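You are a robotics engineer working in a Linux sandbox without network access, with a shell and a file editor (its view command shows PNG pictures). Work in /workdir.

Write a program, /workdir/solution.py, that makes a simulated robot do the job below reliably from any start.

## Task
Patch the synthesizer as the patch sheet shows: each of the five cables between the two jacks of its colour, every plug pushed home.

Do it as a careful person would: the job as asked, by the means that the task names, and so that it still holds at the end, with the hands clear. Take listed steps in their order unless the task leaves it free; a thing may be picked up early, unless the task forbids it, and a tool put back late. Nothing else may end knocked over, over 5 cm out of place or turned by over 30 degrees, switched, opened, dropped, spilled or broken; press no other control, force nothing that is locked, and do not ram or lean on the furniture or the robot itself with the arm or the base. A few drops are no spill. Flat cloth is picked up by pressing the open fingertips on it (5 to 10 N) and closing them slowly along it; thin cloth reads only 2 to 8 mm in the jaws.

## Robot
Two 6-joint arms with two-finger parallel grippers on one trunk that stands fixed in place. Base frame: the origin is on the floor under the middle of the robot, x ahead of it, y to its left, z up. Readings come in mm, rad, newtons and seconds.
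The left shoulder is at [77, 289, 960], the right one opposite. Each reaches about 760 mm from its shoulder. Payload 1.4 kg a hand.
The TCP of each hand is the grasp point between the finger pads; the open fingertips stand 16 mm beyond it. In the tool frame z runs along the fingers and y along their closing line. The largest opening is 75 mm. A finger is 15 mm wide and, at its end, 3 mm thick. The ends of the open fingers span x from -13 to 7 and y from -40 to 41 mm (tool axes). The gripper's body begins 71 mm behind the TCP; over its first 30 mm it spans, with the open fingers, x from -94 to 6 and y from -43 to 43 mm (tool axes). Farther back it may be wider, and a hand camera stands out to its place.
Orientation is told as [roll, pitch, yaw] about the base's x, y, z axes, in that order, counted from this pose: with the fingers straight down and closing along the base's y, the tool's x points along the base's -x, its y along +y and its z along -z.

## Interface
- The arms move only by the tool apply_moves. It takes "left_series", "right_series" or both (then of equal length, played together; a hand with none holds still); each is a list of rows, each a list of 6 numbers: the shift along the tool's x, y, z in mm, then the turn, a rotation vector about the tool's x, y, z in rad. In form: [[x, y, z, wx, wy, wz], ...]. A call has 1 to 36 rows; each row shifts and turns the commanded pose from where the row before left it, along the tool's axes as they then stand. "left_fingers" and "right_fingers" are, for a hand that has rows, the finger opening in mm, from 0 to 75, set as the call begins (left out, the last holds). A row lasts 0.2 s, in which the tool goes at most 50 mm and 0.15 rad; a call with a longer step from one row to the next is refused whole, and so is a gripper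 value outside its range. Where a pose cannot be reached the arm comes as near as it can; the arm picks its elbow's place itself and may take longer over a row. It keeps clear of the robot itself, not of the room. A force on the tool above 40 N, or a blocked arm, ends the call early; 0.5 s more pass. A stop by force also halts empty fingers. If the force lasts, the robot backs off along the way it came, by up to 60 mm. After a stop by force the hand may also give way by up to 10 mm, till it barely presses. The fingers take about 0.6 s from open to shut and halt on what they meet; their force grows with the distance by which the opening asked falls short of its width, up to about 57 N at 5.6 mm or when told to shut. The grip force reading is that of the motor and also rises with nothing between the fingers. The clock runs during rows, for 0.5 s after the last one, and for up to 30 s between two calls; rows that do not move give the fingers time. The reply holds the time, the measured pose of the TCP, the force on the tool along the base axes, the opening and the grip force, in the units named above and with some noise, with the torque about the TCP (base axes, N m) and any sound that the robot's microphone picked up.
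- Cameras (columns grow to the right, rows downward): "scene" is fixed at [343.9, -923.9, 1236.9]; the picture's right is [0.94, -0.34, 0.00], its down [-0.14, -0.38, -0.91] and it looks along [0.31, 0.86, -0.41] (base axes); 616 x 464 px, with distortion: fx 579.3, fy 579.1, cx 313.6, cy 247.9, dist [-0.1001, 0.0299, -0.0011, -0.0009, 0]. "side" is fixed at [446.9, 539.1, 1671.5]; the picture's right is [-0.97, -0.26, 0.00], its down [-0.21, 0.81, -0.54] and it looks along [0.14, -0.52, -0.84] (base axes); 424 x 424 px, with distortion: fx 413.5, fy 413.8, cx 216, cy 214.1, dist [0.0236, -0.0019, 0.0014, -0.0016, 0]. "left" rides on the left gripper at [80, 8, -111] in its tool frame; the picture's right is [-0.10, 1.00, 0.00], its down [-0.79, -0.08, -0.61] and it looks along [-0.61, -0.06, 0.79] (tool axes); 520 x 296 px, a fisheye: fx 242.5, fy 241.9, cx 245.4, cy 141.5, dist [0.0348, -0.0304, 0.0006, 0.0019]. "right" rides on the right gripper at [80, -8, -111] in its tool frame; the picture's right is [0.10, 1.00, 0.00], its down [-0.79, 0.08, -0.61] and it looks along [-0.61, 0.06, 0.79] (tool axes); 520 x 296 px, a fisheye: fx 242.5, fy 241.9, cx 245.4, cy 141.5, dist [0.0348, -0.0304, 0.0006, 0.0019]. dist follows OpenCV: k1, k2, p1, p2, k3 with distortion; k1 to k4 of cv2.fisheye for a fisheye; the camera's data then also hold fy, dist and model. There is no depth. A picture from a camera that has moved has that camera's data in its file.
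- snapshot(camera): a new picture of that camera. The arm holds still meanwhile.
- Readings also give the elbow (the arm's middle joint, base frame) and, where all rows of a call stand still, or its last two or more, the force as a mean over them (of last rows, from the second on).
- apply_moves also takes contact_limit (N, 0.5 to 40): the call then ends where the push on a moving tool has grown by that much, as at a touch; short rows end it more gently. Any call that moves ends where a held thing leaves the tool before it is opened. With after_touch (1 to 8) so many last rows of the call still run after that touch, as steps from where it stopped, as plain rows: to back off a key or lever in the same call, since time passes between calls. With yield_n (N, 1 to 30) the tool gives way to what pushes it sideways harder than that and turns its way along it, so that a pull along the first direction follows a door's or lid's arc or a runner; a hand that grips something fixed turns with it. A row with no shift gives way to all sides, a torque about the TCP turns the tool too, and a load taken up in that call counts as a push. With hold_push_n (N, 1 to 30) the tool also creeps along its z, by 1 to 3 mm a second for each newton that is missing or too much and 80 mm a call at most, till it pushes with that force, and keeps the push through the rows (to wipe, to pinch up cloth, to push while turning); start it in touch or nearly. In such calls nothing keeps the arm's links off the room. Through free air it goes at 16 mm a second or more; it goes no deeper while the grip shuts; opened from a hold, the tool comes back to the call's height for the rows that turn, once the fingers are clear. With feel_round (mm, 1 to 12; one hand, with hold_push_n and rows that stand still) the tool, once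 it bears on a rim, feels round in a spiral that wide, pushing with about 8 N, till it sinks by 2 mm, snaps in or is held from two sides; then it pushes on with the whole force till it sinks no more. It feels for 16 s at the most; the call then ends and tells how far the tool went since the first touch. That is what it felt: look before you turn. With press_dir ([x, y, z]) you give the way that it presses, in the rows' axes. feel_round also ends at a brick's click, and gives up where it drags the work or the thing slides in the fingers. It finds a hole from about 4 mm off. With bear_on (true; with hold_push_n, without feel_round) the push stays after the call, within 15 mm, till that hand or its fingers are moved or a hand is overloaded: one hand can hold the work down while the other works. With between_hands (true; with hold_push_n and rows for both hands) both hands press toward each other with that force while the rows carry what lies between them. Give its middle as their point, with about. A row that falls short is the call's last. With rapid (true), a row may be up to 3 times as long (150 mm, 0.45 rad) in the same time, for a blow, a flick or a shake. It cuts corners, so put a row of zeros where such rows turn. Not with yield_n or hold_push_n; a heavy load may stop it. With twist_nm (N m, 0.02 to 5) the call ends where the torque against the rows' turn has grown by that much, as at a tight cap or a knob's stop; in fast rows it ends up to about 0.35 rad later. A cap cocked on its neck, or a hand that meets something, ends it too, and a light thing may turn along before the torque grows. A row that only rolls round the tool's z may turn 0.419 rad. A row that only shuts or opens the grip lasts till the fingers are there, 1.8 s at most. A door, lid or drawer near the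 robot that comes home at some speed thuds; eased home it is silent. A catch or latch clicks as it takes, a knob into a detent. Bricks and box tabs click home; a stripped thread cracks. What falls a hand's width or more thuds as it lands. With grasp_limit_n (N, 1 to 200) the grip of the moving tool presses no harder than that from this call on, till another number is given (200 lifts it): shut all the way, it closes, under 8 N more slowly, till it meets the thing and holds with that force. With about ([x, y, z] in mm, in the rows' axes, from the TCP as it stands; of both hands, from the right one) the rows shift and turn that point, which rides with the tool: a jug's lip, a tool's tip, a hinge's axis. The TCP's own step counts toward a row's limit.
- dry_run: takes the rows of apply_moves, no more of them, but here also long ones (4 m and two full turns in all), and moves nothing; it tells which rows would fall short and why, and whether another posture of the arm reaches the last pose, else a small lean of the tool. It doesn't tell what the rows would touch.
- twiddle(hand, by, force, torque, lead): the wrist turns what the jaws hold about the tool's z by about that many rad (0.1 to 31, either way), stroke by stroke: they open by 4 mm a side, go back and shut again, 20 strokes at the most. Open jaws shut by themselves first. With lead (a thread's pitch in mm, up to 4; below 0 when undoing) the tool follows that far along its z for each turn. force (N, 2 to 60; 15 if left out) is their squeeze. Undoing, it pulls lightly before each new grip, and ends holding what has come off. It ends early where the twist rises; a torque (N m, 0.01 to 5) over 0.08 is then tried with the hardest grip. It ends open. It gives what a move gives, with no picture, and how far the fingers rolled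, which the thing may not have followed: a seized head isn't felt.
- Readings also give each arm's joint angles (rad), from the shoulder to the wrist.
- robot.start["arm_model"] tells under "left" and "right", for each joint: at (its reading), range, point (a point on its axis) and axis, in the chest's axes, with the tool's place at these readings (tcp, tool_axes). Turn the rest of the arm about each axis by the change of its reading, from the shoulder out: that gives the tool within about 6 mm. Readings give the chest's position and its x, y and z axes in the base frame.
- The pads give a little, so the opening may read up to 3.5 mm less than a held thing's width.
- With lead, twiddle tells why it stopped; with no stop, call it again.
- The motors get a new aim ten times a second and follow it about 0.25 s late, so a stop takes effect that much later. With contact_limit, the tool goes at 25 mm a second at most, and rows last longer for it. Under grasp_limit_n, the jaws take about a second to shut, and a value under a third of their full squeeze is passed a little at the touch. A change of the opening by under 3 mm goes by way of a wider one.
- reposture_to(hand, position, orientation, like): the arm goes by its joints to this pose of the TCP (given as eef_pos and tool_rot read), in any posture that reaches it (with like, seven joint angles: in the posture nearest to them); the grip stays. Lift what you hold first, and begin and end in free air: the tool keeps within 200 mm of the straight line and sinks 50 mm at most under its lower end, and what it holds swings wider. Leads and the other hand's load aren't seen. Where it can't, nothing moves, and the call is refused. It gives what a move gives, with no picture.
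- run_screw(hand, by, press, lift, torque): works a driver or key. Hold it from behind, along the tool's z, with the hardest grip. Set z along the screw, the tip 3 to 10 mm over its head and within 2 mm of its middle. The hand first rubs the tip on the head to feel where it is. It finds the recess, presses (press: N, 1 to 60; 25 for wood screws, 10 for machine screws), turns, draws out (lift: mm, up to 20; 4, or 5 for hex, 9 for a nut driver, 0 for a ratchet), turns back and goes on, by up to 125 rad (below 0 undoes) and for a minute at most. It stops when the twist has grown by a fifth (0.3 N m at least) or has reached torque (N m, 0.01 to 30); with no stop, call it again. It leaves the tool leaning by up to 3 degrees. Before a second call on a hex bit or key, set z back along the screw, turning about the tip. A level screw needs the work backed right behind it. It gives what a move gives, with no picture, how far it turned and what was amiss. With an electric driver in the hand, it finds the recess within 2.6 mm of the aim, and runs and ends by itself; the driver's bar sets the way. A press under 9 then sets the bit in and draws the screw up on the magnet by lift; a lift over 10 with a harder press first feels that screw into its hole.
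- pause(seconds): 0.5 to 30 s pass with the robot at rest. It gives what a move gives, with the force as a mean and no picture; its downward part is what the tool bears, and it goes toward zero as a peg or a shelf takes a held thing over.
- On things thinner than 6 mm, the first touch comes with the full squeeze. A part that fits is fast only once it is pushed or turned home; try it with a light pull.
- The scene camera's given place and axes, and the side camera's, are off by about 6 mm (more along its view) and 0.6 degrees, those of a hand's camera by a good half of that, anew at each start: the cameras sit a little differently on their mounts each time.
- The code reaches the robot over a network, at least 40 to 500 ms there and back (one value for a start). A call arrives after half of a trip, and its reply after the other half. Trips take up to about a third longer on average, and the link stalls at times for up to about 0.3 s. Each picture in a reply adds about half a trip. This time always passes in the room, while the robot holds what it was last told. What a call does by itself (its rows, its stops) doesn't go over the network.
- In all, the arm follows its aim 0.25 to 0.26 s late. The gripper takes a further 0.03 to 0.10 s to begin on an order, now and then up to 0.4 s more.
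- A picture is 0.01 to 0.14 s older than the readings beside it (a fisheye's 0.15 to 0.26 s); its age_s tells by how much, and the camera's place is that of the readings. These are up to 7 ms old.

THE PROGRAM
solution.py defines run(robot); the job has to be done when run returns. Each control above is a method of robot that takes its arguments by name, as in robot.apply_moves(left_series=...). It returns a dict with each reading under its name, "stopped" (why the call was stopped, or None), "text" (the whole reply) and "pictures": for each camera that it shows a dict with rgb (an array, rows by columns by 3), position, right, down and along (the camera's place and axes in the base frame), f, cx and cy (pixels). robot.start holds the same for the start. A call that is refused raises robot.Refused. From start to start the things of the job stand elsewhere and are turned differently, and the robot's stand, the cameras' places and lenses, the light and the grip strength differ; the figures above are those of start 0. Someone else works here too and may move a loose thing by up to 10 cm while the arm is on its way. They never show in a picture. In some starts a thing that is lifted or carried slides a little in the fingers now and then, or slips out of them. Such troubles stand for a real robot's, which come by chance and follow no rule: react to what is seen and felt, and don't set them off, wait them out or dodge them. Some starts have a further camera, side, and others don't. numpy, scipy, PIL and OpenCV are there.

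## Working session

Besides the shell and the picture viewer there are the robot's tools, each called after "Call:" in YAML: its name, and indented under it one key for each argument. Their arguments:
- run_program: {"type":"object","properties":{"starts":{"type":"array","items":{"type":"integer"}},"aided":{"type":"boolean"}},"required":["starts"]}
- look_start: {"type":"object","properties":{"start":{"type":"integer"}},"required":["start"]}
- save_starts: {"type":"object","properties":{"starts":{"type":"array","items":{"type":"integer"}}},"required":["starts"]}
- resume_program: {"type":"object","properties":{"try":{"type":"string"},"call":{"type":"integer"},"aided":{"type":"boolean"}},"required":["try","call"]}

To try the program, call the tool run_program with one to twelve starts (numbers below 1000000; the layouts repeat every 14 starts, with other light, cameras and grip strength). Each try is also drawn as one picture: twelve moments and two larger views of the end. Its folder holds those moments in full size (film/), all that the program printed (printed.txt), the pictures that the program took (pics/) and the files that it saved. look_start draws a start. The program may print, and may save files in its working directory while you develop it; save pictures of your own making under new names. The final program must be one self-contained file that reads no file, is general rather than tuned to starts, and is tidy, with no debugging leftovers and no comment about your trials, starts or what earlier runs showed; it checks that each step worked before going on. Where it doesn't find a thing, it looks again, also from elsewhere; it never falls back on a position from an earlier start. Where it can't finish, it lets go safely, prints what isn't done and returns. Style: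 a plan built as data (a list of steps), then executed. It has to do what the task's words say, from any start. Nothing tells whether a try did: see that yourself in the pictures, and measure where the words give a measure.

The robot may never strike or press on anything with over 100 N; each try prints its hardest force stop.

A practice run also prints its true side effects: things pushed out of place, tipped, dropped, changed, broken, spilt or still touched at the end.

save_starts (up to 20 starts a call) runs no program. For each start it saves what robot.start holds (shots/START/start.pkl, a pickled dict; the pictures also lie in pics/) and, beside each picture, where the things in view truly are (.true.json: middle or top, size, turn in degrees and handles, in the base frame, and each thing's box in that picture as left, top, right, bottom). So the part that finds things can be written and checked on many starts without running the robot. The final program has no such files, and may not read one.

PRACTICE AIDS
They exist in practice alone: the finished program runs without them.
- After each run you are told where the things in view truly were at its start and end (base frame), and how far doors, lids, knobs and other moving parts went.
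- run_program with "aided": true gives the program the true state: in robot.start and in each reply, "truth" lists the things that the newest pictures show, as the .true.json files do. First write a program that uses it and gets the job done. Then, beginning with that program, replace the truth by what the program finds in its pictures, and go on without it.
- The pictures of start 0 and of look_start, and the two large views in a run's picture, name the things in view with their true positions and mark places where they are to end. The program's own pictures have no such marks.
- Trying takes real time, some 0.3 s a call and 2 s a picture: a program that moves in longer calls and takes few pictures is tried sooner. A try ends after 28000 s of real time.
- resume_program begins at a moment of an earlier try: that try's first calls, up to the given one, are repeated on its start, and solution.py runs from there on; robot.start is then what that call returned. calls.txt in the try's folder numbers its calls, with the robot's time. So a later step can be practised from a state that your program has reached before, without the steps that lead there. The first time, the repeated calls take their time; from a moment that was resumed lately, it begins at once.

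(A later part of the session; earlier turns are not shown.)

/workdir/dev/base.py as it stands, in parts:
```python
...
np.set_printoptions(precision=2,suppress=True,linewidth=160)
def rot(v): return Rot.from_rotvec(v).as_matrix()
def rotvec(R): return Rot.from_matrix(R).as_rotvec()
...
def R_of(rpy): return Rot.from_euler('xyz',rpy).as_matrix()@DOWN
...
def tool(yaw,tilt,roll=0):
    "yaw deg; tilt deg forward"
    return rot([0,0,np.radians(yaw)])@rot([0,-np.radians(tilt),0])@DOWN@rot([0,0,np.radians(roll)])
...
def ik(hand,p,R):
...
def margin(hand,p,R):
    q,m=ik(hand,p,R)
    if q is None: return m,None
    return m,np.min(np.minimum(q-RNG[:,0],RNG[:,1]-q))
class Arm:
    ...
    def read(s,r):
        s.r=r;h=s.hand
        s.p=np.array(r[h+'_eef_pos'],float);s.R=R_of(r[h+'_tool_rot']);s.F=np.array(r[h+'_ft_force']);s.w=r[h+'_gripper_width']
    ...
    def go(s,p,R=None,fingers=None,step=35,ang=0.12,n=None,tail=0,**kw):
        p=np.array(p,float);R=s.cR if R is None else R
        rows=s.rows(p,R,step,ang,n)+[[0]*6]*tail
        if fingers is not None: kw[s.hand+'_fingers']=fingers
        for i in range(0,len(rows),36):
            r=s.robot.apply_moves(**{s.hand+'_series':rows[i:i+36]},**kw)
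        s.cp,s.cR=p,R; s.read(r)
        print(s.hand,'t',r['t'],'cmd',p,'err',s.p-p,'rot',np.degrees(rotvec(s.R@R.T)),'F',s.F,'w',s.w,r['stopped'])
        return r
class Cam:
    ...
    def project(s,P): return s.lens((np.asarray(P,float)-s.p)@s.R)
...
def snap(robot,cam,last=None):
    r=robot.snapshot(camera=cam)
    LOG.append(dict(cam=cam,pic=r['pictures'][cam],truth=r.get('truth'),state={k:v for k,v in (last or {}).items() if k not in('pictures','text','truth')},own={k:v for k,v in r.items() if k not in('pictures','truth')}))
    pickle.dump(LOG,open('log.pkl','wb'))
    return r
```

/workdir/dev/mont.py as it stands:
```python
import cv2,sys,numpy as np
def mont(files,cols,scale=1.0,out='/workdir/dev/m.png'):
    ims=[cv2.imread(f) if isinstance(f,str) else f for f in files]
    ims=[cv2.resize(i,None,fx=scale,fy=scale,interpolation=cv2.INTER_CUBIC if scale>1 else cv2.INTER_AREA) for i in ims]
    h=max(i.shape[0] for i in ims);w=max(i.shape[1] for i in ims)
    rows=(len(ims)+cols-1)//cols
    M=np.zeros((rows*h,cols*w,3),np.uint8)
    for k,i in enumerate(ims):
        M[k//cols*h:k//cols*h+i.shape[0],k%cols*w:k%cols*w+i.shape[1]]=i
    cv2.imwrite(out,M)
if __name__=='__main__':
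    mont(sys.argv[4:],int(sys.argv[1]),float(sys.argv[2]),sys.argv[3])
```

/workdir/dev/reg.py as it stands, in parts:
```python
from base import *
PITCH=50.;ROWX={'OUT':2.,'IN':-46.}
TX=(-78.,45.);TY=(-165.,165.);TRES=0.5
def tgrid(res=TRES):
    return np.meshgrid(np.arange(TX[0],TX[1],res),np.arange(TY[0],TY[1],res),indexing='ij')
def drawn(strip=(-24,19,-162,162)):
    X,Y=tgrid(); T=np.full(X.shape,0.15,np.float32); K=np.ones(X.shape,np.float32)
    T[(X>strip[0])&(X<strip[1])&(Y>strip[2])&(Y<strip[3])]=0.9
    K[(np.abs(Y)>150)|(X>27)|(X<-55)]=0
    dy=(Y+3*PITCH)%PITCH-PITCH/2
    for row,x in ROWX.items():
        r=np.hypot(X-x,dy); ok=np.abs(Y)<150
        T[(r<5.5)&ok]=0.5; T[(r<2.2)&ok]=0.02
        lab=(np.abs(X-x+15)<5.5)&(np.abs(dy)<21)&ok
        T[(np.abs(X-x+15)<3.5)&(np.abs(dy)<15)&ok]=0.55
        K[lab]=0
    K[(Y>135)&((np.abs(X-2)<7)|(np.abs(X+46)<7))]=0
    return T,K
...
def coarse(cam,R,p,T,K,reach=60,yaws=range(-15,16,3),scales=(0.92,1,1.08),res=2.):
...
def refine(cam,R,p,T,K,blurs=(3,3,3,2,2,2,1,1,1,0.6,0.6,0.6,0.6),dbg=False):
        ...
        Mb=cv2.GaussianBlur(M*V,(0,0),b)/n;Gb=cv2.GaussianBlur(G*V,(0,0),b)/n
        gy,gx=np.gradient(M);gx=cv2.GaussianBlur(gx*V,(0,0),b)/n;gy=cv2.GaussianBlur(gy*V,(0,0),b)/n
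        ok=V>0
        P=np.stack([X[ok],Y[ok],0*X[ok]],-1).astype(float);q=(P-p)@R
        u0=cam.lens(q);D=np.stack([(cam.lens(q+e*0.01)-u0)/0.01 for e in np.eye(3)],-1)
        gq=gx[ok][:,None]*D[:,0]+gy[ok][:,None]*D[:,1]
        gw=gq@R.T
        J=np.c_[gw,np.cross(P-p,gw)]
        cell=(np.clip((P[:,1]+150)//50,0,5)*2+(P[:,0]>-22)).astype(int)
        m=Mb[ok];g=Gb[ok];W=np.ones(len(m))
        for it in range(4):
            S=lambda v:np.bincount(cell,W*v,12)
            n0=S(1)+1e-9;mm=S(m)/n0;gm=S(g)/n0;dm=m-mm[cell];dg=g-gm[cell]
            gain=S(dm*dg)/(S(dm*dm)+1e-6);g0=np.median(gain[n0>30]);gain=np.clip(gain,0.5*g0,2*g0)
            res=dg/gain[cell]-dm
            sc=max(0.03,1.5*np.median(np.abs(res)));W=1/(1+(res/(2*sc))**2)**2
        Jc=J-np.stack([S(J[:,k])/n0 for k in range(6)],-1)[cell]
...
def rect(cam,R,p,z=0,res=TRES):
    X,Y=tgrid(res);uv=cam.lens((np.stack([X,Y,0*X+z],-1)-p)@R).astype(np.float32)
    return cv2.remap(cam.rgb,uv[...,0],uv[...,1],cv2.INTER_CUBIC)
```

```bash
cd /workdir/dev; cat >> base.py <<'E'
def fk(hand,q):
    b=np.array([60,300. if hand=='left' else -300.,960])
    A=rot([0,0,q[0]]);p=b+A@[20,0,0]
    A=A@rot([0,q[1],0]);p=p+A@[0,0,264]
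    A=A@rot([0,q[2],0]);p=p+A@[-60,0,245]
    A=A@rot([0,q[3],0]);p=p+A@[0,0,74]
    A=A@rot([-q[4],0,0])@rot([0,0,q[5]])
    return p+A@[44,0,166.3],A
def ok(hand,p,R,m=4):
    a,b=margin(hand,np.array(p,float),R);return b is not None and a>m and b>0.03
def travel(A,p,R,fingers=None,tail=1,**kw):
    p=np.array(p,float);assert ok(A.hand,p,R),(p,margin(A.hand,p,R))
    d=rotvec(A.cR.T@R)
    n=int(np.ceil(max(np.linalg.norm(p-A.cp)/35,np.linalg.norm(d)/0.12,1)))
    path=[(A.cp+(p-A.cp)*t,A.cR@rot(d*t)) for t in np.arange(1,n+1)/n]
    if not all(ok(A.hand,*x,1) for x in path):
        q0=ik(A.hand,A.cp,A.cR)[0];q1=ik(A.hand,p,R)[0];n=int(n*1.5)+3
        path=[fk(A.hand,q0+(q1-q0)*t) for t in np.arange(1,n+1)/n]
    rows=[];cp,cR=A.cp,A.cR
    for a,b in path:
        rows.append([float(x) for x in np.r_[cR.T@(a-cp),rotvec(cR.T@b)]]);cp,cR=a,b
    rows+=[[0]*6]*tail
    if fingers is not None: kw[A.hand+'_fingers']=fingers
    for i in range(0,len(rows),36): r=A.robot.apply_moves(**{A.hand+'_series':rows[i:i+36]},**kw)
    A.read(r);A.cp,A.cR=p,R
    print(A.hand,'t',r['t'],'cmd',p,'err',A.p-p,'rot',np.degrees(rotvec(A.R@R.T)),'F',A.F,'w',A.w,r['stopped'])
    if r['stopped'] or np.linalg.norm(A.p-p)>15: A.cp,A.cR=A.p.copy(),A.R.copy()
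    return r
E
cat > exp1.py <<'E'
def run(robot):
    L=Arm(robot,'left');Rr=Arm(robot,'right')
    for A,B,s in ((Rr,L,-1),(L,Rr,1)):
        travel(B,[300,-s*350,1000],tool(0,0))
        o=np.array([0,-45,0])
        for p,y,t in (([430,60,920],20,10),([480,40,880],0,15),([470,100,860],30,5),([520,0,880],10,25),([520,60,880],-20,35),([560,20,870],20,45),([540,100,890],0,55),([480,120,880],70,10),([470,120,880],100,10),([440,150,860],-40,0),([460,220,800],0,0),([460,260,790],10,-10),([520,60,900],0,65),([520,60,880],40,40),([480,40,880],0,15)):
            p=np.array(p,float)*[1,s,1]+o;R=tool(-s*y,t)
            if not ok(A.hand,p,R): print('skip',p,y,t);continue
            r=travel(A,p,R,fingers=12,tail=2);snap(robot,A.hand,r)
E
python3 -c "
from base import *
print(fk('left',ik('left',np.array([400,100,900.]),tool(20,30,10))[0]),tool(20,30,10))"
cat base.py exp1.py > ../solution.py
```

```text
(array([400., 100., 900.]), array([[-0.86, -0.2 ,  0.47],
       [-0.13,  0.98,  0.17],
       [-0.49,  0.09, -0.87]])) [[-0.86 -0.2   0.47]
 [-0.13  0.98  0.17]
 [-0.49  0.09 -0.87]]
```

Call:
run_program:
  starts: [0,2,5]
  aided: true

```text
start 0: the program ran to its end; ended at 80 s after 60 calls; force stops 1, the hardest at 45 N; side effects: none; picture: runs/004_start0/film.png
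truly, at the start (base frame, mm): red patch cable middle [582.0, 330.0, 746.0]; red patch plug middle [473.0, 352.0, 750.0], turned -90.0 degrees; red patch plug middle [473.0, 308.0, 750.0], turned -90.0 degrees; yellow patch cable middle [582.0, 235.0, 746.0]; yellow patch plug middle [473.0, 257.0, 750.0], turned -90.0 degrees; yellow patch plug middle [473.0, 213.0, 750.0], turned -90.0 degrees; green patch cable middle [582.0, -245.0, 746.0]; green patch plug middle [473.0, -223.0, 750.0], turned -90.0 degrees; green patch plug middle [473.0, -267.0, 750.0], turned -90.0 degrees; blue patch cable middle [582.0, -340.0, 746.0]; blue patch plug middle [473.0, -318.0, 750.0], turned -90.0 degrees; blue patch plug middle [473.0, -362.0, 750.0], turned -90.0 degrees; purple patch cable middle [713.0, 24.0, 746.0]; purple patch plug middle [691.0, -85.0, 750.0], turned 0.0 degrees; purple patch plug middle [735.0, -85.0, 750.0], turned 0.0 degrees; desk synthesizer middle [528.0, -5.0, 777.0], turned -90.0 degrees
truly, at the end (base frame, mm): red patch cable middle [582.0, 330.0, 746.0]; red patch plug middle [473.0, 352.0, 750.0], turned -90.0 degrees; red patch plug middle [473.0, 308.0, 750.0], turned -90.0 degrees; yellow patch cable middle [582.0, 235.0, 746.0]; yellow patch plug middle [473.0, 257.0, 750.0], turned -90.0 degrees; yellow patch plug middle [473.0, 213.0, 750.0], turned -90.0 degrees; green patch cable middle [582.0, -245.0, 746.0]; green patch plug middle [473.0, -223.0, 750.0], turned -90.0 degrees; green patch plug middle [473.0, -267.0, 750.0], turned -90.0 degrees; blue patch cable middle [582.0, -340.0, 746.0]; blue patch plug middle [473.0, -318.0, 750.0], turned -90.0 degrees; blue patch plug middle [473.0, -362.0, 750.0], turned -90.0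 degrees; purple patch cable middle [713.0, 24.0, 746.0]; purple patch plug middle [691.0, -85.0, 750.0], turned 0.0 degrees; purple patch plug middle [735.0, -85.0, 750.0], turned 0.0 degrees; desk synthesizer middle [528.0, -5.0, 777.0], turned -90.0 degrees
ight t 28.3 cmd [ 440. -195.  860.] err [-0.7  1.1 -0.9] rot [0.18 0.22 0.18] F [-0.9  0.3 -0.2] w 11.9 None
right t 30.6 cmd [ 460. -265.  800.] err [-0.7 -0.1  1.5] rot [ 0.06  0.23 -0.29] F [-1.5 -0.2  1. ] w 11.9 None
right t 32.2 cmd [ 460. -305.  790.] err [ 0.2 -0.4  0.7] rot [ 0.24 -0.4  -0.29] F [ 0.  -0.5  0.6] w 11.9 None
right t 35.5 cmd [ 520. -105.  900.] err [ 0.1 -0.4  0.1] rot [-0.1   0.31 -0.09] F [-0.1 -0.9  0.8] w 11.9 None
right t 37.9 cmd [ 520. -105.  880.] err [ 0.9 -0.3  1.5] rot [ 0.3  -0.56 -0.41] F [-2.7 -0.5  0. ] w 11.9 None
right t 40.3 cmd [480. -85. 880.] err [-0.1  0.4  2. ] rot [ 0.28 -0.13  0.07] F [-3.2 -1.5 -0.8] w 11.9 None
right t 43.2 cmd [ 300. -350. 1000.] err [-0.7  1.1 -1.7] rot [-0.   -0.11 -0.34] F [ 0.5  0.  -1.6] w 11.9 None
left t 46.3 cmd [430.  15. 920.] err [-1.4 -1.8 -0.4] rot [-0.18  0.16 -0.27] F [ 1.6 -1.7  0.5] w 12.2 None
left t 48.0 cmd [480.  -5. 880.] err [-2.1  1.1  1.6] rot [-0.28  0.1  -0.36] F [-1.1  1.4 -0.2] w 12.2 None
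left t 50.0 cmd [470.  55. 860.] err [-1.   2.2 -2.1] rot [0.19 0.11 0.1 ] F [-0.8  0.  -1.6] w 12.2 None
skip [520. -45. 880.] 10 25
left t 52.9 cmd [520.  15. 880.] err [-0.7  1.5  1.4] rot [ 0.04 -0.11 -0.06] F [ 1.5 -2.2 -0.2] w 12.2 None
left t 55.1 cmd [560. -25. 870.] err [0.1 0.7 1.6] rot [-0.11 -0.06  0.44] F [-3.5  1.7  0. ] w 12.2 None
left t 56.9 cmd [540.  55. 890.] err [-1.1  1.3 -2. ] rot [ 0.4   0.28 -0.64] F [ 2.  -1.7 -0.4] w 12.2 None
left t 60.4 cmd [480.  75. 880.] err [0.9 1.6 1.2] rot [-0.2  -0.37  0.32] F [-2.4  1.5 -1. ] w 12.2 None
left t 62.4 cmd [470.  75. 880.] err [ 1.3  1.3 -1.6] rot [ 0.04 -0.29  0.58] F [ 2.2 -0.3  0.2] w 12.2 None
left t 67.7 cmd [440. 105. 860.] err [-1.7  1.1 -0.9] rot [-0.27  0.15 -0.12] F [ 2.7 -0.9 -0.9] w 12.2 None
left t 69.9 cmd [460. 175. 800.] err [ -5.9 -10.6  11.7] rot [-3.11  1.22  1.64] F [-0.3 -3.9 16.4] w 11.8 None
left t 71.6 cmd [460. 215. 790.] err [ -5.1 -37.9  14.3] rot [-10.22   2.18   4.38] F [  0.3 -13.6  29.2] w 13.8 None
left t 74.6 cmd [520.  15. 900.] err [-79.2 146.  -89.1] rot [40.57 25.5  -0.75] F [-1.4  1.7  1. ] w 13.4 stopped in row 12 (left hand): the force on the tool passed its limit at 45 N (the readings are from after the stop); the commanded pose is now the measured one
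left t 77.2 cmd [520.  15. 880.] err [ 3.1 -7.2 12. ] rot [-3.69 -2.14 -0.25] F [-1.8  1.5  1.1] w 11.6 None
left t 79.7 cmd [480.  -5. 880.] err [ 4.1 -6.1 12.1] rot [-3.63 -1.92 -0.52] F [-2.9  1.5 -0.4] w 11.6 None

start 2: the program ran to its end; ended at 79 s after 60 calls; force stops 0; side effects: none; picture: runs/004_start2/film.png
truly, at the start (base frame, mm): red patch cable middle [579.0, 285.0, 746.0]; red patch plug middle [470.0, 307.0, 750.0], turned -90.0 degrees; red patch plug middle [470.0, 263.0, 750.0], turned -90.0 degrees; yellow patch cable middle [579.0, 190.0, 746.0]; yellow patch plug middle [470.0, 212.0, 750.0], turned -90.0 degrees; yellow patch plug middle [470.0, 168.0, 750.0], turned -90.0 degrees; green patch cable middle [579.0, -290.0, 746.0]; green patch plug middle [470.0, -268.0, 750.0], turned -90.0 degrees; green patch plug middle [470.0, -312.0, 750.0], turned -90.0 degrees; blue patch cable middle [579.0, -385.0, 746.0]; blue patch plug middle [470.0, -363.0, 750.0], turned -90.0 degrees; blue patch plug middle [470.0, -407.0, 750.0], turned -90.0 degrees; purple patch cable middle [710.0, -21.0, 746.0]; purple patch plug middle [688.0, -130.0, 750.0], turned 0.0 degrees; purple patch plug middle [732.0, -130.0, 750.0], turned 0.0 degrees; desk synthesizer middle [525.0, -50.0, 777.0], turned -90.0 degrees
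truly, at the end (base frame, mm): red patch cable middle [579.0, 285.0, 746.0]; red patch plug middle [470.0, 307.0, 750.0], turned -90.0 degrees; red patch plug middle [470.0, 263.0, 750.0], turned -90.0 degrees; yellow patch cable middle [579.0, 190.0, 746.0]; yellow patch plug middle [470.0, 212.0, 750.0], turned -90.0 degrees; yellow patch plug middle [470.0, 168.0, 750.0], turned -90.0 degrees; green patch cable middle [579.0, -290.0, 746.0]; green patch plug middle [470.0, -268.0, 750.0], turned -90.0 degrees; green patch plug middle [470.0, -312.0, 750.0], turned -90.0 degrees; blue patch cable middle [579.0, -385.0, 746.0]; blue patch plug middle [470.0, -363.0, 750.0], turned -90.0 degrees; blue patch plug middle [470.0, -407.0, 750.0], turned -90.0 degrees; purple patch cable middle [710.0, -21.0, 746.0]; purple patch plug middle [688.0, -130.0, 750.0], turned 0.0 degrees; purple patch plug middle [732.0, -130.0, 750.0], turned 0.0 degrees; desk synthesizer middle [525.0, -50.0, 777.0], turned -90.0 degrees
[0.5 0.7 0.7] rot [ 0.19 -0.07 -0.27] F [-3.1 -1.2 -0.4] w 12.3 None
right t 20.9 cmd [ 470. -165.  880.] err [ 0.3 -0.5 -0.3] rot [-0.03 -0.01 -0.13] F [-0.5 -0.6 -0.6] w 12.3 None
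right t 26.2 cmd [ 440. -195.  860.] err [-0.8  0.  -0.2] rot [0.26 0.31 0.29] F [ 2.6  1.4 -0.8] w 12.3 None
right t 28.5 cmd [ 460. -265.  800.] err [-0.6  0.3  1.6] rot [ 0.    0.11 -0.4 ] F [-2.3  0.1 -0.1] w 12.3 None
right t 30.2 cmd [ 460. -305.  790.] err [-0.3  0.8  1.1] rot [ 0.26 -0.16 -0.41] F [-2.6  0.2  0.3] w 12.3 None
right t 33.5 cmd [ 520. -105.  900.] err [-0.8 -0.3  1.5] rot [0.12 0.08 0.26] F [ 0.4 -0.1  0.8] w 12.3 None
right t 36.0 cmd [ 520. -105.  880.] err [ 0.2 -0.4  2.2] rot [ 0.26 -0.45 -0.6 ] F [-0.6 -0.6  0.1] w 12.3 None
right t 38.5 cmd [480. -85. 880.] err [ 0.8 -0.1  1.7] rot [ 0.17 -0.41  0.16] F [-2.6 -2.  -0.4] w 12.3 None
right t 41.3 cmd [ 300. -350. 1000.] err [-0.8  0.2 -1.1] rot [-0.11  0.29 -0.52] F [ 0.1  0.3 -0.1] w 12.3 None
left t 44.5 cmd [430.  15. 920.] err [ 1.8 -1.4  0.2] rot [-0.29  0.02 -0.05] F [-2.6  1.8 -1.5] w 11.7 None
left t 46.2 cmd [480.  -5. 880.] err [-0.3 -0.7  0.6] rot [-0.28 -0.13 -0.36] F [-3.5  3.3  0.3] w 11.7 None
left t 48.3 cmd [470.  55. 860.] err [-0.8  1.  -1. ] rot [0.15 0.26 0.26] F [ 4.2 -2.1 -0.4] w 11.7 None
skip [520. -45. 880.] 10 25
left t 51.2 cmd [520.  15. 880.] err [-1.   1.8  0.7] rot [-0.35  0.41 -0.31] F [-2.7  2.4 -0.4] w 11.7 None
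left t 53.5 cmd [560. -25. 870.] err [0.1 1.4 2.4] rot [-0.07 -0.32  0.22] F [ 0.4 -0.5  0.6] w 11.7 None
left t 55.4 cmd [540.  55. 890.] err [-0.7  1.1 -2.2] rot [ 0.4   0.39 -0.41] F [ 2.  -2.7 -0.2] w 11.7 None
left t 58.9 cmd [480.  75. 880.] err [1.3 0.7 1.2] rot [-0.22 -0.32  0.25] F [-3.2  2.1 -0.6] w 11.7 None
left t 61.0 cmd [470.  75. 880.] err [ 1.3  0.9 -1.7] rot [0.01 0.23 0.55] F [ 3.3 -1.2 -0.3] w 11.7 None
left t 66.3 cmd [440. 105. 860.] err [-0.6  0.9 -0.6] rot [-0.24  0.47 -0.18] F [-0.2 -0.3  0.6] w 11.7 None
left t 68.6 cmd [460. 175. 800.] err [-0.9 -0.6  0.1] rot [-0.23  0.11  0.4 ] F [ 1.6 -0.4  1. ] w 11.7 None
left t 70.3 cmd [460. 215. 790.] err [ 1.  -0.5  0.9] rot [-0.24 -0.74  0.39] F [-3.2  0.7  0.9] w 11.7 None
left t 73.6 cmd [520.  15. 900.] err [0.4 0.9 1.4] rot [-0.27  0.08  0.  ] F [ 0.1 -1.   1. ] w 11.7 None
left t 76.1 cmd [520.  15. 880.] err [2.  0.5 3.5] rot [-0.65 -0.64  0.51] F [-0.7  1.1  0.4] w 11.7 None
left t 78.6 cmd [480.  -5. 880.] err [ 0.8 -0.3  1.4] rot [-0.61 -0.18  0.01] F [-3.4  2.6 -0.5] w 11.7 None

start 5: the program ran to its end; ended at 83 s after 60 calls; force stops 0; side effects: none; picture: runs/004_start5/film.png
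truly, at the start (base frame, mm): red patch cable middle [571.0, 288.0, 746.0]; red patch plug middle [462.0, 308.0, 750.0], turned -89.0 degrees; red patch plug middle [463.0, 264.0, 750.0], turned -89.0 degrees; yellow patch cable middle [573.0, 193.0, 746.0]; yellow patch plug middle [464.0, 213.0, 750.0], turned -89.0 degrees; yellow patch plug middle [465.0, 169.0, 750.0], turned -89.0 degrees; green patch cable middle [583.0, -286.0, 746.0]; green patch plug middle [474.0, -267.0, 750.0], turned -89.0 degrees; green patch plug middle [475.0, -311.0, 750.0], turned -89.0 degrees; blue patch cable middle [585.0, -382.0, 746.0]; blue patch plug middle [476.0, -362.0, 750.0], turned -89.0 degrees; blue patch plug middle [477.0, -406.0, 750.0], turned -89.0 degrees; purple patch cable middle [709.0, -15.0, 746.0]; purple patch plug middle [689.0, -125.0, 750.0], turned 1.0 degrees; purple patch plug middle [733.0, -124.0, 750.0], turned 1.0 degrees; desk synthesizer middle [524.0, -48.0, 777.0], turned -89.0 degrees
truly, at the end (base frame, mm): red patch cable middle [571.0, 288.0, 746.0]; red patch plug middle [462.0, 308.0, 750.0], turned -89.0 degrees; red patch plug middle [463.0, 264.0, 750.0], turned -89.0 degrees; yellow patch cable middle [573.0, 193.0, 746.0]; yellow patch plug middle [464.0, 213.0, 750.0], turned -89.0 degrees; yellow patch plug middle [465.0, 169.0, 750.0], turned -89.0 degrees; green patch cable middle [583.0, -286.0, 746.0]; green patch plug middle [474.0, -267.0, 750.0], turned -89.0 degrees; green patch plug middle [475.0, -311.0, 750.0], turned -89.0 degrees; blue patch cable middle [585.0, -382.0, 746.0]; blue patch plug middle [476.0, -362.0, 750.0], turned -89.0 degrees; blue patch plug middle [477.0, -406.0, 750.0], turned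 -89.0 degrees; purple patch cable middle [709.0, -15.0, 746.0]; purple patch plug middle [689.0, -125.0, 750.0], turned 1.0 degrees; purple patch plug middle [733.0, -124.0, 750.0], turned 1.0 degrees; desk synthesizer middle [524.0, -48.0, 777.0], turned -89.0 degrees
-0.1  0.9] rot [ 0.34 -0.31 -0.13] F [-2.3 -0.4  0.3] w 12.6 None
right t 23.1 cmd [ 470. -165.  880.] err [ 1.  -1.1 -1.1] rot [ 0.1  -0.1  -0.44] F [1.7 0.9 0.4] w 12.6 None
right t 28.5 cmd [ 440. -195.  860.] err [-0.4  0.  -0.7] rot [0.15 0.18 0.18] F [-0.4  0.2 -1.6] w 12.6 None
right t 30.9 cmd [ 460. -265.  800.] err [-1.3  0.5  1.7] rot [ 0.    0.29 -0.57] F [-3.3  0.   0.7] w 12.6 None
right t 32.7 cmd [ 460. -305.  790.] err [1.3 0.8 0.7] rot [ 0.48 -0.47 -0.27] F [-1.9  1.2 -0.6] w 12.6 None
right t 36.0 cmd [ 520. -105.  900.] err [ 0.1 -0.2  1.2] rot [ 0.17  0.08 -0.04] F [-0.2  0.7  1.5] w 12.6 None
right t 38.6 cmd [ 520. -105.  880.] err [ 1.  -0.2  2.3] rot [ 0.23 -0.62 -0.36] F [-2.5 -0.5 -0.3] w 12.6 None
right t 41.2 cmd [480. -85. 880.] err [ 0.8 -0.1  1.9] rot [ 0.28 -0.18  0.19] F [-2.9 -0.6 -0.6] w 12.6 None
right t 44.1 cmd [ 300. -350. 1000.] err [-0.5 -0.4 -1.7] rot [-0.12 -0.23 -0.52] F [ 0.9  0.3 -0.9] w 12.6 None
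left t 47.4 cmd [430.  15. 920.] err [ 1.2 -0.9  1. ] rot [-0.51  0.1  -0.26] F [-3.6  2.9 -0.9] w 12.2 None
left t 49.1 cmd [480.  -5. 880.] err [ 0.3 -1.2  0.1] rot [-0.39 -0.18 -0.39] F [-2.6  1.7 -1. ] w 12.2 None
left t 51.3 cmd [470.  55. 860.] err [1.2 0.  0.6] rot [-0.1  -0.52  0.28] F [ 0.3 -0.8  0.4] w 12.2 None
skip [520. -45. 880.] 10 25
left t 54.3 cmd [520.  15. 880.] err [-0.8 -0.4  1.4] rot [-0.08  0.21 -0.29] F [-2.6  2.4 -0.7] w 12.2 None
left t 56.7 cmd [560. -25. 870.] err [-0.5  1.   0.6] rot [ 0.18 -0.1   0.32] F [ 0.8 -0.9 -0.4] w 12.2 None
left t 58.7 cmd [540.  55. 890.] err [-1.6  0.3 -3.2] rot [ 0.54  0.68 -0.63] F [ 2.2 -1.5 -0.9] w 12.2 None
left t 62.2 cmd [480.  75. 880.] err [1.1 0.4 1.1] rot [-0.16 -0.48  0.34] F [-2.6  0.4 -0.4] w 12.2 None
left t 64.4 cmd [470.  75. 880.] err [ 1.2  1.6 -1.7] rot [0.05 0.11 0.4 ] F [ 1.9 -1.7 -0.1] w 12.2 None
left t 69.8 cmd [440. 105. 860.] err [-1.   0.4 -1.2] rot [-0.2   0.51 -0.01] F [ 2.9 -1.2 -0.3] w 12.2 None
left t 72.2 cmd [460. 175. 800.] err [-2.1  0.   1.4] rot [-0.11 -0.    0.29] F [-2.2  0.1  0.6] w 12.2 None
left t 74.0 cmd [460. 215. 790.] err [ 1.  -0.9  0.7] rot [-0.24 -0.75  0.62] F [-0.8 -0.1  0.5] w 12.2 None
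left t 77.3 cmd [520.  15. 900.] err [-1.1  0.8  0.5] rot [-0.42  0.42  0.09] F [-0.4  1.2  0.9] w 12.2 None
left t 79.9 cmd [520.  15. 880.] err [1.5 0.1 2.1] rot [-0.57 -0.56  0.51] F [-1.7  1.1 -0.7] w 12.2 None
left t 82.5 cmd [480.  -5. 880.] err [ 1.2 -0.8  2.2] rot [-0.39 -0.3  -0.22] F [-2.9  2.3 -0.1] w 12.2 None
```

```bash
cd /workdir/dev; python3 - <<'E'
s=open('reg.py').read()
s=s.replace("PITCH=50.;ROWX={'OUT':2.,'IN':-46.}","PITCH=48.;ROWX={'OUT':0.,'IN':-46.}").replace("TX=(-78.,45.);TY=(-165.,165.)","TX=(-72.,42.);TY=(-160.,160.)")
s=s.replace("strip=(-24,19,-162,162)","strip=(-25,16,-156,156)").replace("K[(np.abs(Y)>150)|(X>27)|(X<-55)]=0","K[(np.abs(Y)>150)|(X>23)|(X<-55)]=0").replace("np.abs(Y)<150","np.abs(Y)<144").replace("r<5.5","r<5.2").replace("r<2.2","r<2.1").replace("(Y>135)&((np.abs(X-2)<7)","(Y>130)&((np.abs(X)<7)").replace("(P[:,1]+150)//50","(P[:,1]+144)//48").replace("P[:,0]>-22","P[:,0]>-30")
s=s.replace("print(A.hand","log(A.hand")
open('reg.py','w').write(s)
s=open('base.py').read()
s=s.replace("print(A.hand","log(A.hand").replace("print(s.hand","log(s.hand").replace("def rot(v)","def log(*a): print(*a,file=open('log.txt','a'))\ndef rot(v)",1)
open('base.py','w').write(s)
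E
cat > t6.py <<'E'
from reg import *
from mont import mont
import sys
from scipy.optimize import least_squares
T0,K0=drawn()
data={}
for st,O,yaw in ((0,[526,-5,794.],0),(2,[523,-50,794.],0.),(5,[522,-48,794.],1.4)):
    LOG=pickle.load(open(f'../runs/004_start{st}/log.pkl','rb'));A=rot([0,0,np.radians(yaw)])
    ims=[]
    for hand in('right','left'):
        V=[l for l in LOG if l['cam']==hand];D=None;T,K=T0,K0;out=[]
        for i,l in enumerate(V):
            c=Cam(l['pic']);R=A.T@c.R;p=A.T@(c.p-O)
            if i<3: sc,R,p=coarse(c,R,p,T0,K0)
            else:
                R=A.T@c.R@Dr;p=A.T@(c.p+c.R@Dp-O)
                sc,R,p=coarse(c,R,p,T0,K0,reach=24,yaws=range(-6,7,2),scales=(.96,1,1.04))
            try: R,p,s,sd=refine(c,R,p,T,K)
            except Exception as e: print('fail');continue
            if i<3: Dr=c.R.T@A@R;Dp=c.R.T@(A@p+O-c.p)
            q=ik(hand,np.array(l['state'][hand+'_eef_pos']),R_of(l['state'][hand+'_tool_rot']))[0]
            print(st,hand,i,'%.2f %.3f'%(sc,s),c.R.T@(A@p+O-c.p),np.degrees(rotvec(c.R.T@A@R)),sd[:3],q)
            out.append((i,c.R,c.p,A@R,A@p+O,s,sd,l['state']))
            ims.append(rect(c,R,p,res=1.)[::-1,::-1,::-1])
        data[st,hand]=out
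    mont(ims,5,1,f'm{st}.png')
pickle.dump(data,open('cal.pkl','wb'))
E
python3 t6.py | tail -56
```

```text
2 right 2 0.67 0.035 [-7.29  2.68  1.47] [ 1.09  1.35 -3.37] [0.09 0.07 0.15] [ 0.37  0.81  1.15  1.09  0.01 -0.15]
2 right 3 0.86 0.030 [-6.76  0.66  1.36] [ 1.39  1.   -3.57] [0.05 0.07 0.06] [ 0.53  0.83  1.06  0.84 -0.14  0.32]
2 right 4 0.86 0.036 [-4.98 -2.89 -1.92] [ 0.24  1.14 -4.15] [0.04 0.09 0.06] [ 0.49  0.66  1.39  0.66 -0.43  0.73]
2 right 5 0.60 0.030 [-5.33 -3.46 -0.26] [ 0.91  1.44 -3.15] [0.06 0.07 0.09] [ 0.46  0.65  1.55  0.15 -0.08  0.08]
2 right 6 0.65 0.035 [-5.45 -2.27 -2.77] [ 1.01  1.44 -3.54] [0.09 0.11 0.15] [ 0.4   0.42  1.95 -0.14 -0.32  0.23]
2 right 7 0.69 0.070 [-10.37  -0.05   1.48] [ 0.83  1.81 -2.69] [0.36 0.14 0.31] [ 0.34  0.71  1.24  1.08  0.14 -0.87]
2 right 8 0.85 0.030 [-11.85  -2.49   1.26] [ 0.39  2.18 -2.16] [0.21 0.06 0.08] [ 0.35  0.67  1.31  1.13  0.17 -1.39]
2 right 9 0.74 0.030 [-2.7  -0.93 -0.81] [ 0.13  0.44 -4.22] [0.06 0.1  0.11] [0.18 0.65 1.45 1.05 0.01 0.87]
2 right 10 0.85 0.030 [-3.38  2.06  1.24] [ 0.85  1.16 -3.62] [0.1  0.08 0.2 ] [0.08 0.82 1.39 0.93 0.   0.09]
2 right 11 0.90 0.030 [-3.01  4.42  2.83] [ 0.64  1.29 -3.55] [0.08 0.1  0.17] [ 0.02  1.01  1.12  1.18 -0.02 -0.15]
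2 right 12 0.53 0.030 [-6.56 -2.97 -2.13] [ 0.64  1.44 -3.57] [0.15 0.14 0.16] [ 0.53  0.38  2.1  -0.42 -0.47  0.25]
2 right 13 0.74 0.030 [-6.08 -2.4   1.13] [ 1.1   1.43 -2.7 ] [0.06 0.06 0.1 ] [ 0.35  0.51  1.69  0.26  0.22 -0.26]
2 right 14 0.90 0.030 [-6.68  1.51  1.27] [ 0.9   0.72 -3.68] [0.06 0.09 0.07] [ 0.47  0.76  1.15  0.99 -0.12  0.46]
2 left 0 0.80 0.035 [ 9.57 11.34 -1.83] [ 5.68  2.11 -1.79] [0.16 0.19 0.23] [-0.65  0.86  0.82  1.29  0.05 -0.29]
2 left 1 0.72 0.030 [ 6.83 -0.03  1.16] [6.94 4.04 0.87] [0.06 0.09 0.08] [-0.63  1.08  0.57  1.27  0.15 -0.61]
2 left 2 0.65 0.039 [ 3.33  6.34 -6.91] [ 5.3   2.03 -2.38] [0.16 0.1  0.22] [-0.54  1.05  0.72  1.29  0.   -0.02]
2 left 3 0.82 0.030 [2.5  8.01 7.96] [4.93 3.17 2.2 ] [0.04 0.09 0.09] [-0.64  0.9   0.96  0.91  0.49 -0.89]
2 left 4 0.63 0.033 [19.67  7.67 -5.05] [ 9.58  1.36 -3.21] [0.06 0.09 0.12] [-0.61  0.83  1.23  0.3   0.19 -0.19]
2 left 5 0.68 0.033 [26.11 -4.6  11.33] [ 7.62 -6.06 -4.96] [0.12 0.11 0.17] [-0.58  0.57  1.72 -0.01  0.46 -0.36]
2 left 6 0.44 0.627 [ -47.75  340.52 -350.78] [21.18 -3.2   6.34] [239.43  81.01  38.79] [-0.51  0.89  0.93  1.19 -0.11  0.7 ]
2 left 7 0.50 0.038 [  6.04 -12.24  -8.4 ] [ 0.24 -2.55 -7.33] [0.29 0.09 0.13] [-0.53  0.85  1.01  1.23 -0.16  1.2 ]
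2 left 8 0.73 0.030 [-10.75  14.88   3.06] [3.62 5.84 0.94] [0.07 0.13 0.13] [-0.38  0.75  1.27  1.12 -0.01 -1.07]
2 left 9 0.72 0.030 [-3.58 13.48 -0.66] [ 5.31  2.48 -1.62] [0.08 0.08 0.18] [-0.27  0.88  1.28  0.98 -0.   -0.28]
2 left 10 0.75 0.030 [-3.09 15.16 -2.72] [ 5.04  1.35 -2.38] [0.09 0.11 0.19] [-0.2   1.05  1.04  1.21 -0.01 -0.03]
2 left 11 0.51 0.055 [ 28.9  -11.2    9.26] [ 5.55 -4.9  -3.82] [0.28 0.28 0.27] [-0.71  0.55  1.83 -0.25  0.63 -0.35]
2 left 12 0.80 0.030 [ 3.36 -2.49 -3.81] [ 5.29  1.62 -3.86] [0.04 0.04 0.08] [-0.53  0.65  1.47  0.32 -0.11  0.12]
2 left 13 0.69 0.042 [14.04 17.28 -3.47] [12.8   2.89  0.83] [0.12 0.19 0.18] [-0.63  1.08  0.57  1.27  0.15 -0.61]
5 right 0 0.78 0.030 [ 0.68  8.05 11.01] [ 1.78 -1.87 -0.98] [0.11 0.16 0.16] [ 0.48  0.6   1.27  1.11 -0.02  0.14]
5 right 1 0.82 0.030 [ 5.27  4.3  10.78] [ 0.84 -2.16 -1.57] [0.06 0.08 0.06] [ 0.47  0.76  1.15  0.99 -0.11  0.45]
5 right 2 0.68 0.034 [ 3.06  8.31 10.42] [ 2.22 -1.66 -0.91] [0.08 0.07 0.13] [ 0.37  0.81  1.15  1.09  0.01 -0.15]
5 right 3 0.87 0.030 [ 3.92  3.41 10.99] [ 1.48 -1.91 -1.26] [0.06 0.09 0.06] [ 0.53  0.83  1.05  0.84 -0.15  0.32]
5 right 4 0.76 0.042 [ 3.45 15.    5.99] [ 3.34 -0.25 -2.06] [0.14 0.23 0.17] [ 0.49  0.66  1.39  0.66 -0.44  0.74]
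5 right 5 0.59 0.030 [ 5.24 -0.95  9.44] [ 1.42 -1.34 -0.46] [0.07 0.06 0.09] [ 0.46  0.65  1.55  0.16 -0.08  0.08]
5 right 6 0.48 0.030 [17.99 39.24 10.7 ] [11.   -0.33 -0.57] [0.22 0.29 0.8 ] [ 0.4   0.42  1.95 -0.15 -0.32  0.23]
5 right 7 0.50 0.266 [-39.25   8.74   1.48] [2.88 9.86 2.27] [1.51 0.47 0.96] [ 0.33  0.7   1.25  1.07  0.14 -0.88]
5 right 8 0.64 0.037 [-10.5    3.4    5.95] [1.65 2.48 3.13] [0.32 0.08 0.13] [ 0.35  0.67  1.32  1.12  0.17 -1.39]
5 right 9 0.63 0.030 [ 7.91  2.01 11.02] [-0.7  -2.55 -1.83] [0.05 0.1  0.1 ] [0.18 0.65 1.45 1.05 0.   0.88]
5 right 10 0.80 0.030 [ 7.63  6.8  10.68] [ 1.18 -2.14 -1.41] [0.08 0.07 0.16] [0.08 0.82 1.39 0.94 0.   0.09]
5 right 11 0.82 0.030 [ 7.   10.15 12.33] [ 1.36 -1.94 -1.17] [0.08 0.09 0.15] [ 0.01  1.01  1.12  1.17 -0.02 -0.15]
5 right 12 0.38 0.030 [ 3.96 17.75 -0.66] [ 3.66 -3.49 -3.2 ] [0.68 0.37 1.03] [ 0.54  0.39  2.1  -0.42 -0.48  0.25]
5 right 13 0.74 0.030 [ 4.55  0.82 10.32] [ 2.06 -1.42  0.04] [0.06 0.05 0.1 ] [ 0.35  0.51  1.69  0.26  0.22 -0.27]
5 right 14 0.87 0.030 [ 3.54  4.49 11.24] [ 0.76 -2.44 -1.4 ] [0.05 0.08 0.06] [ 0.47  0.76  1.15  0.99 -0.11  0.46]
5 left 0 0.83 0.044 [9.2  3.76 8.57] [ 3.74  2.71 -3.25] [0.17 0.21 0.27] [-0.64  0.85  0.83  1.29  0.04 -0.29]
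5 left 1 0.89 0.031 [4.63 1.19 9.41] [ 3.41  3.76 -1.87] [0.06 0.09 0.08] [-0.63  1.08  0.56  1.27  0.15 -0.61]
5 left 2 0.71 0.057 [5.87 0.34 6.13] [ 3.41  2.34 -3.68] [0.16 0.1  0.25] [-0.54  1.04  0.73  1.27  0.   -0.02]
5 left 3 0.82 0.030 [22.43  8.55 12.68] [ 5.49 -1.6  -2.33] [0.08 0.16 0.15] [-0.65  0.91  0.95  0.93  0.5  -0.9 ]
5 left 4 0.62 0.048 [15.78 -3.19  2.8 ] [ 5.89  1.85 -3.91] [0.07 0.09 0.13] [-0.62  0.84  1.23  0.31  0.19 -0.19]
5 left 5 0.61 0.214 [  8.71 -21.2  -18.65] [-5.21  2.1  -1.52] [0.81 0.67 0.69] [-0.59  0.57  1.72 -0.    0.46 -0.35]
5 left 6 0.50 0.515 [ 44.01 -15.28  -9.67] [-0.01 -9.43 -5.63] [3.03 0.91 1.91] [-0.51  0.88  0.94  1.18 -0.11  0.7 ]
5 left 7 0.57 0.055 [  8.05 -14.61   2.66] [-0.29 -0.87 -7.77] [0.34 0.11 0.15] [-0.53  0.84  1.02  1.22 -0.16  1.21]
5 left 8 0.73 0.030 [-4.78  7.45  9.85] [ 2.43  5.33 -1.28] [0.07 0.13 0.13] [-0.38  0.75  1.28  1.12 -0.01 -1.08]
5 left 9 0.71 0.035 [0.52 4.64 5.46] [ 3.16  3.11 -3.2 ] [0.1  0.11 0.21] [-0.27  0.87  1.29  0.98 -0.   -0.28]
5 left 10 0.69 0.030 [-1.    4.82  6.83] [ 2.59  2.44 -3.7 ] [0.1  0.13 0.2 ] [-0.2   1.05  1.04  1.21 -0.01 -0.04]
5 left 11 0.48 0.091 [34.34 -7.43  8.73] [ 4.62 -3.27 -5.39] [0.88 0.52 1.02] [-0.71  0.55  1.83 -0.24  0.63 -0.36]
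5 left 12 0.80 0.030 [ 3.13 -7.64  3.6 ] [ 3.18  2.42 -3.94] [0.04 0.05 0.1 ] [-0.53  0.65  1.47  0.31 -0.1   0.12]
5 left 13 0.87 0.033 [ 7.34 -0.21 10.78] [ 4.03  4.1  -1.77] [0.06 0.09 0.08] [-0.63  1.09  0.55  1.28  0.15 -0.61]
numpy/_core/fromnumeric.py:3860: RuntimeWarning: Mean of empty slice.
  return _methods._mean(a, axis=axis, dtype=dtype,
numpy/_core/_methods.py:144: RuntimeWarning: invalid value encountered in scalar divide
  ret = ret.dtype.type(ret / rcount)
```

View /workdir/dev/m2.png

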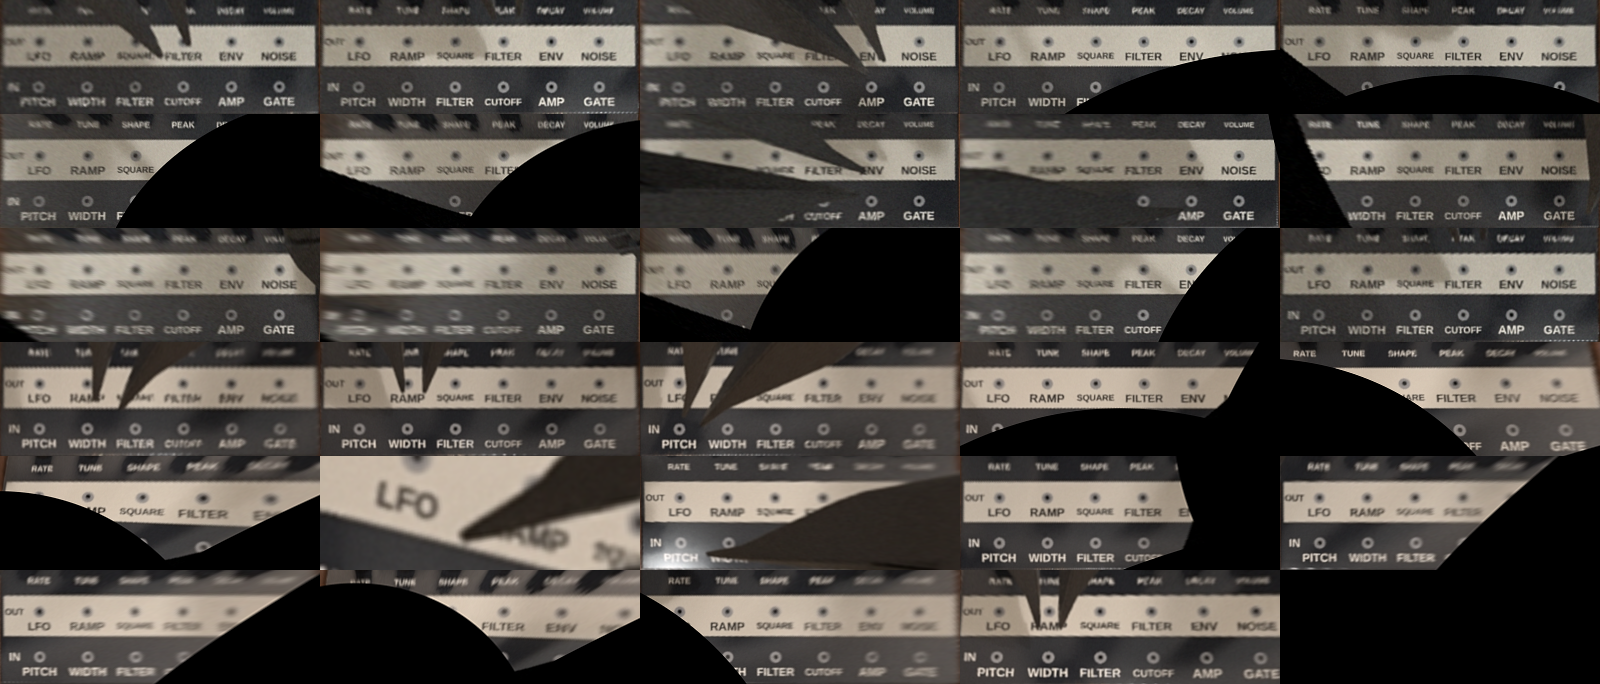

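```bash
cd /workdir/dev; cat > t7.py <<'E'
from reg import *
from mont import mont
LOG=pickle.load(open('../runs/004_start2/log.pkl','rb'))
ims=[]
def hull(c,w,Rt,pt):
    out=[]
    for s in(-1,1):
        P=[]
        for z,x0,x1,t in((16,-8,7,3),(-15,-15,7,9),(-45,-35,7,22),(-62,-94,7,26)):
            for x in(x0,x1):
                for y in(0,t):P.append([x,s*(w/2+y),z])
        out.append(c.project(pt+np.array(P)@Rt.T))
    return out
sel=[LOG[6],LOG[20],pickle.load(open('../runs/003_start0/log.pkl','rb'))[6]]
d=pickle.load(open('../shots/2/start.pkl','rb'));sel.append(dict(cam='left',pic=d['pictures']['left'],state=d))
for l in sel:
    c=Cam(l['pic']);h=l['cam'];s=l['state']
    im=cv2.resize((255*(c.rgb[...,::-1]/255)**.6).astype(np.uint8),None,fx=3,fy=3,interpolation=cv2.INTER_CUBIC)
    for uv in hull(c,s[h+'_gripper_width'],R_of(s[h+'_tool_rot']),np.array(s[h+'_eef_pos'])):
        for u in uv: cv2.circle(im,tuple(((u+.5)*3).astype(int)),3,(0,0,255),-1)
    ims.append(im[250:,300:1200])
mont(ims,2,1)
E
python3 t7.py
```

```text
(no output)
```

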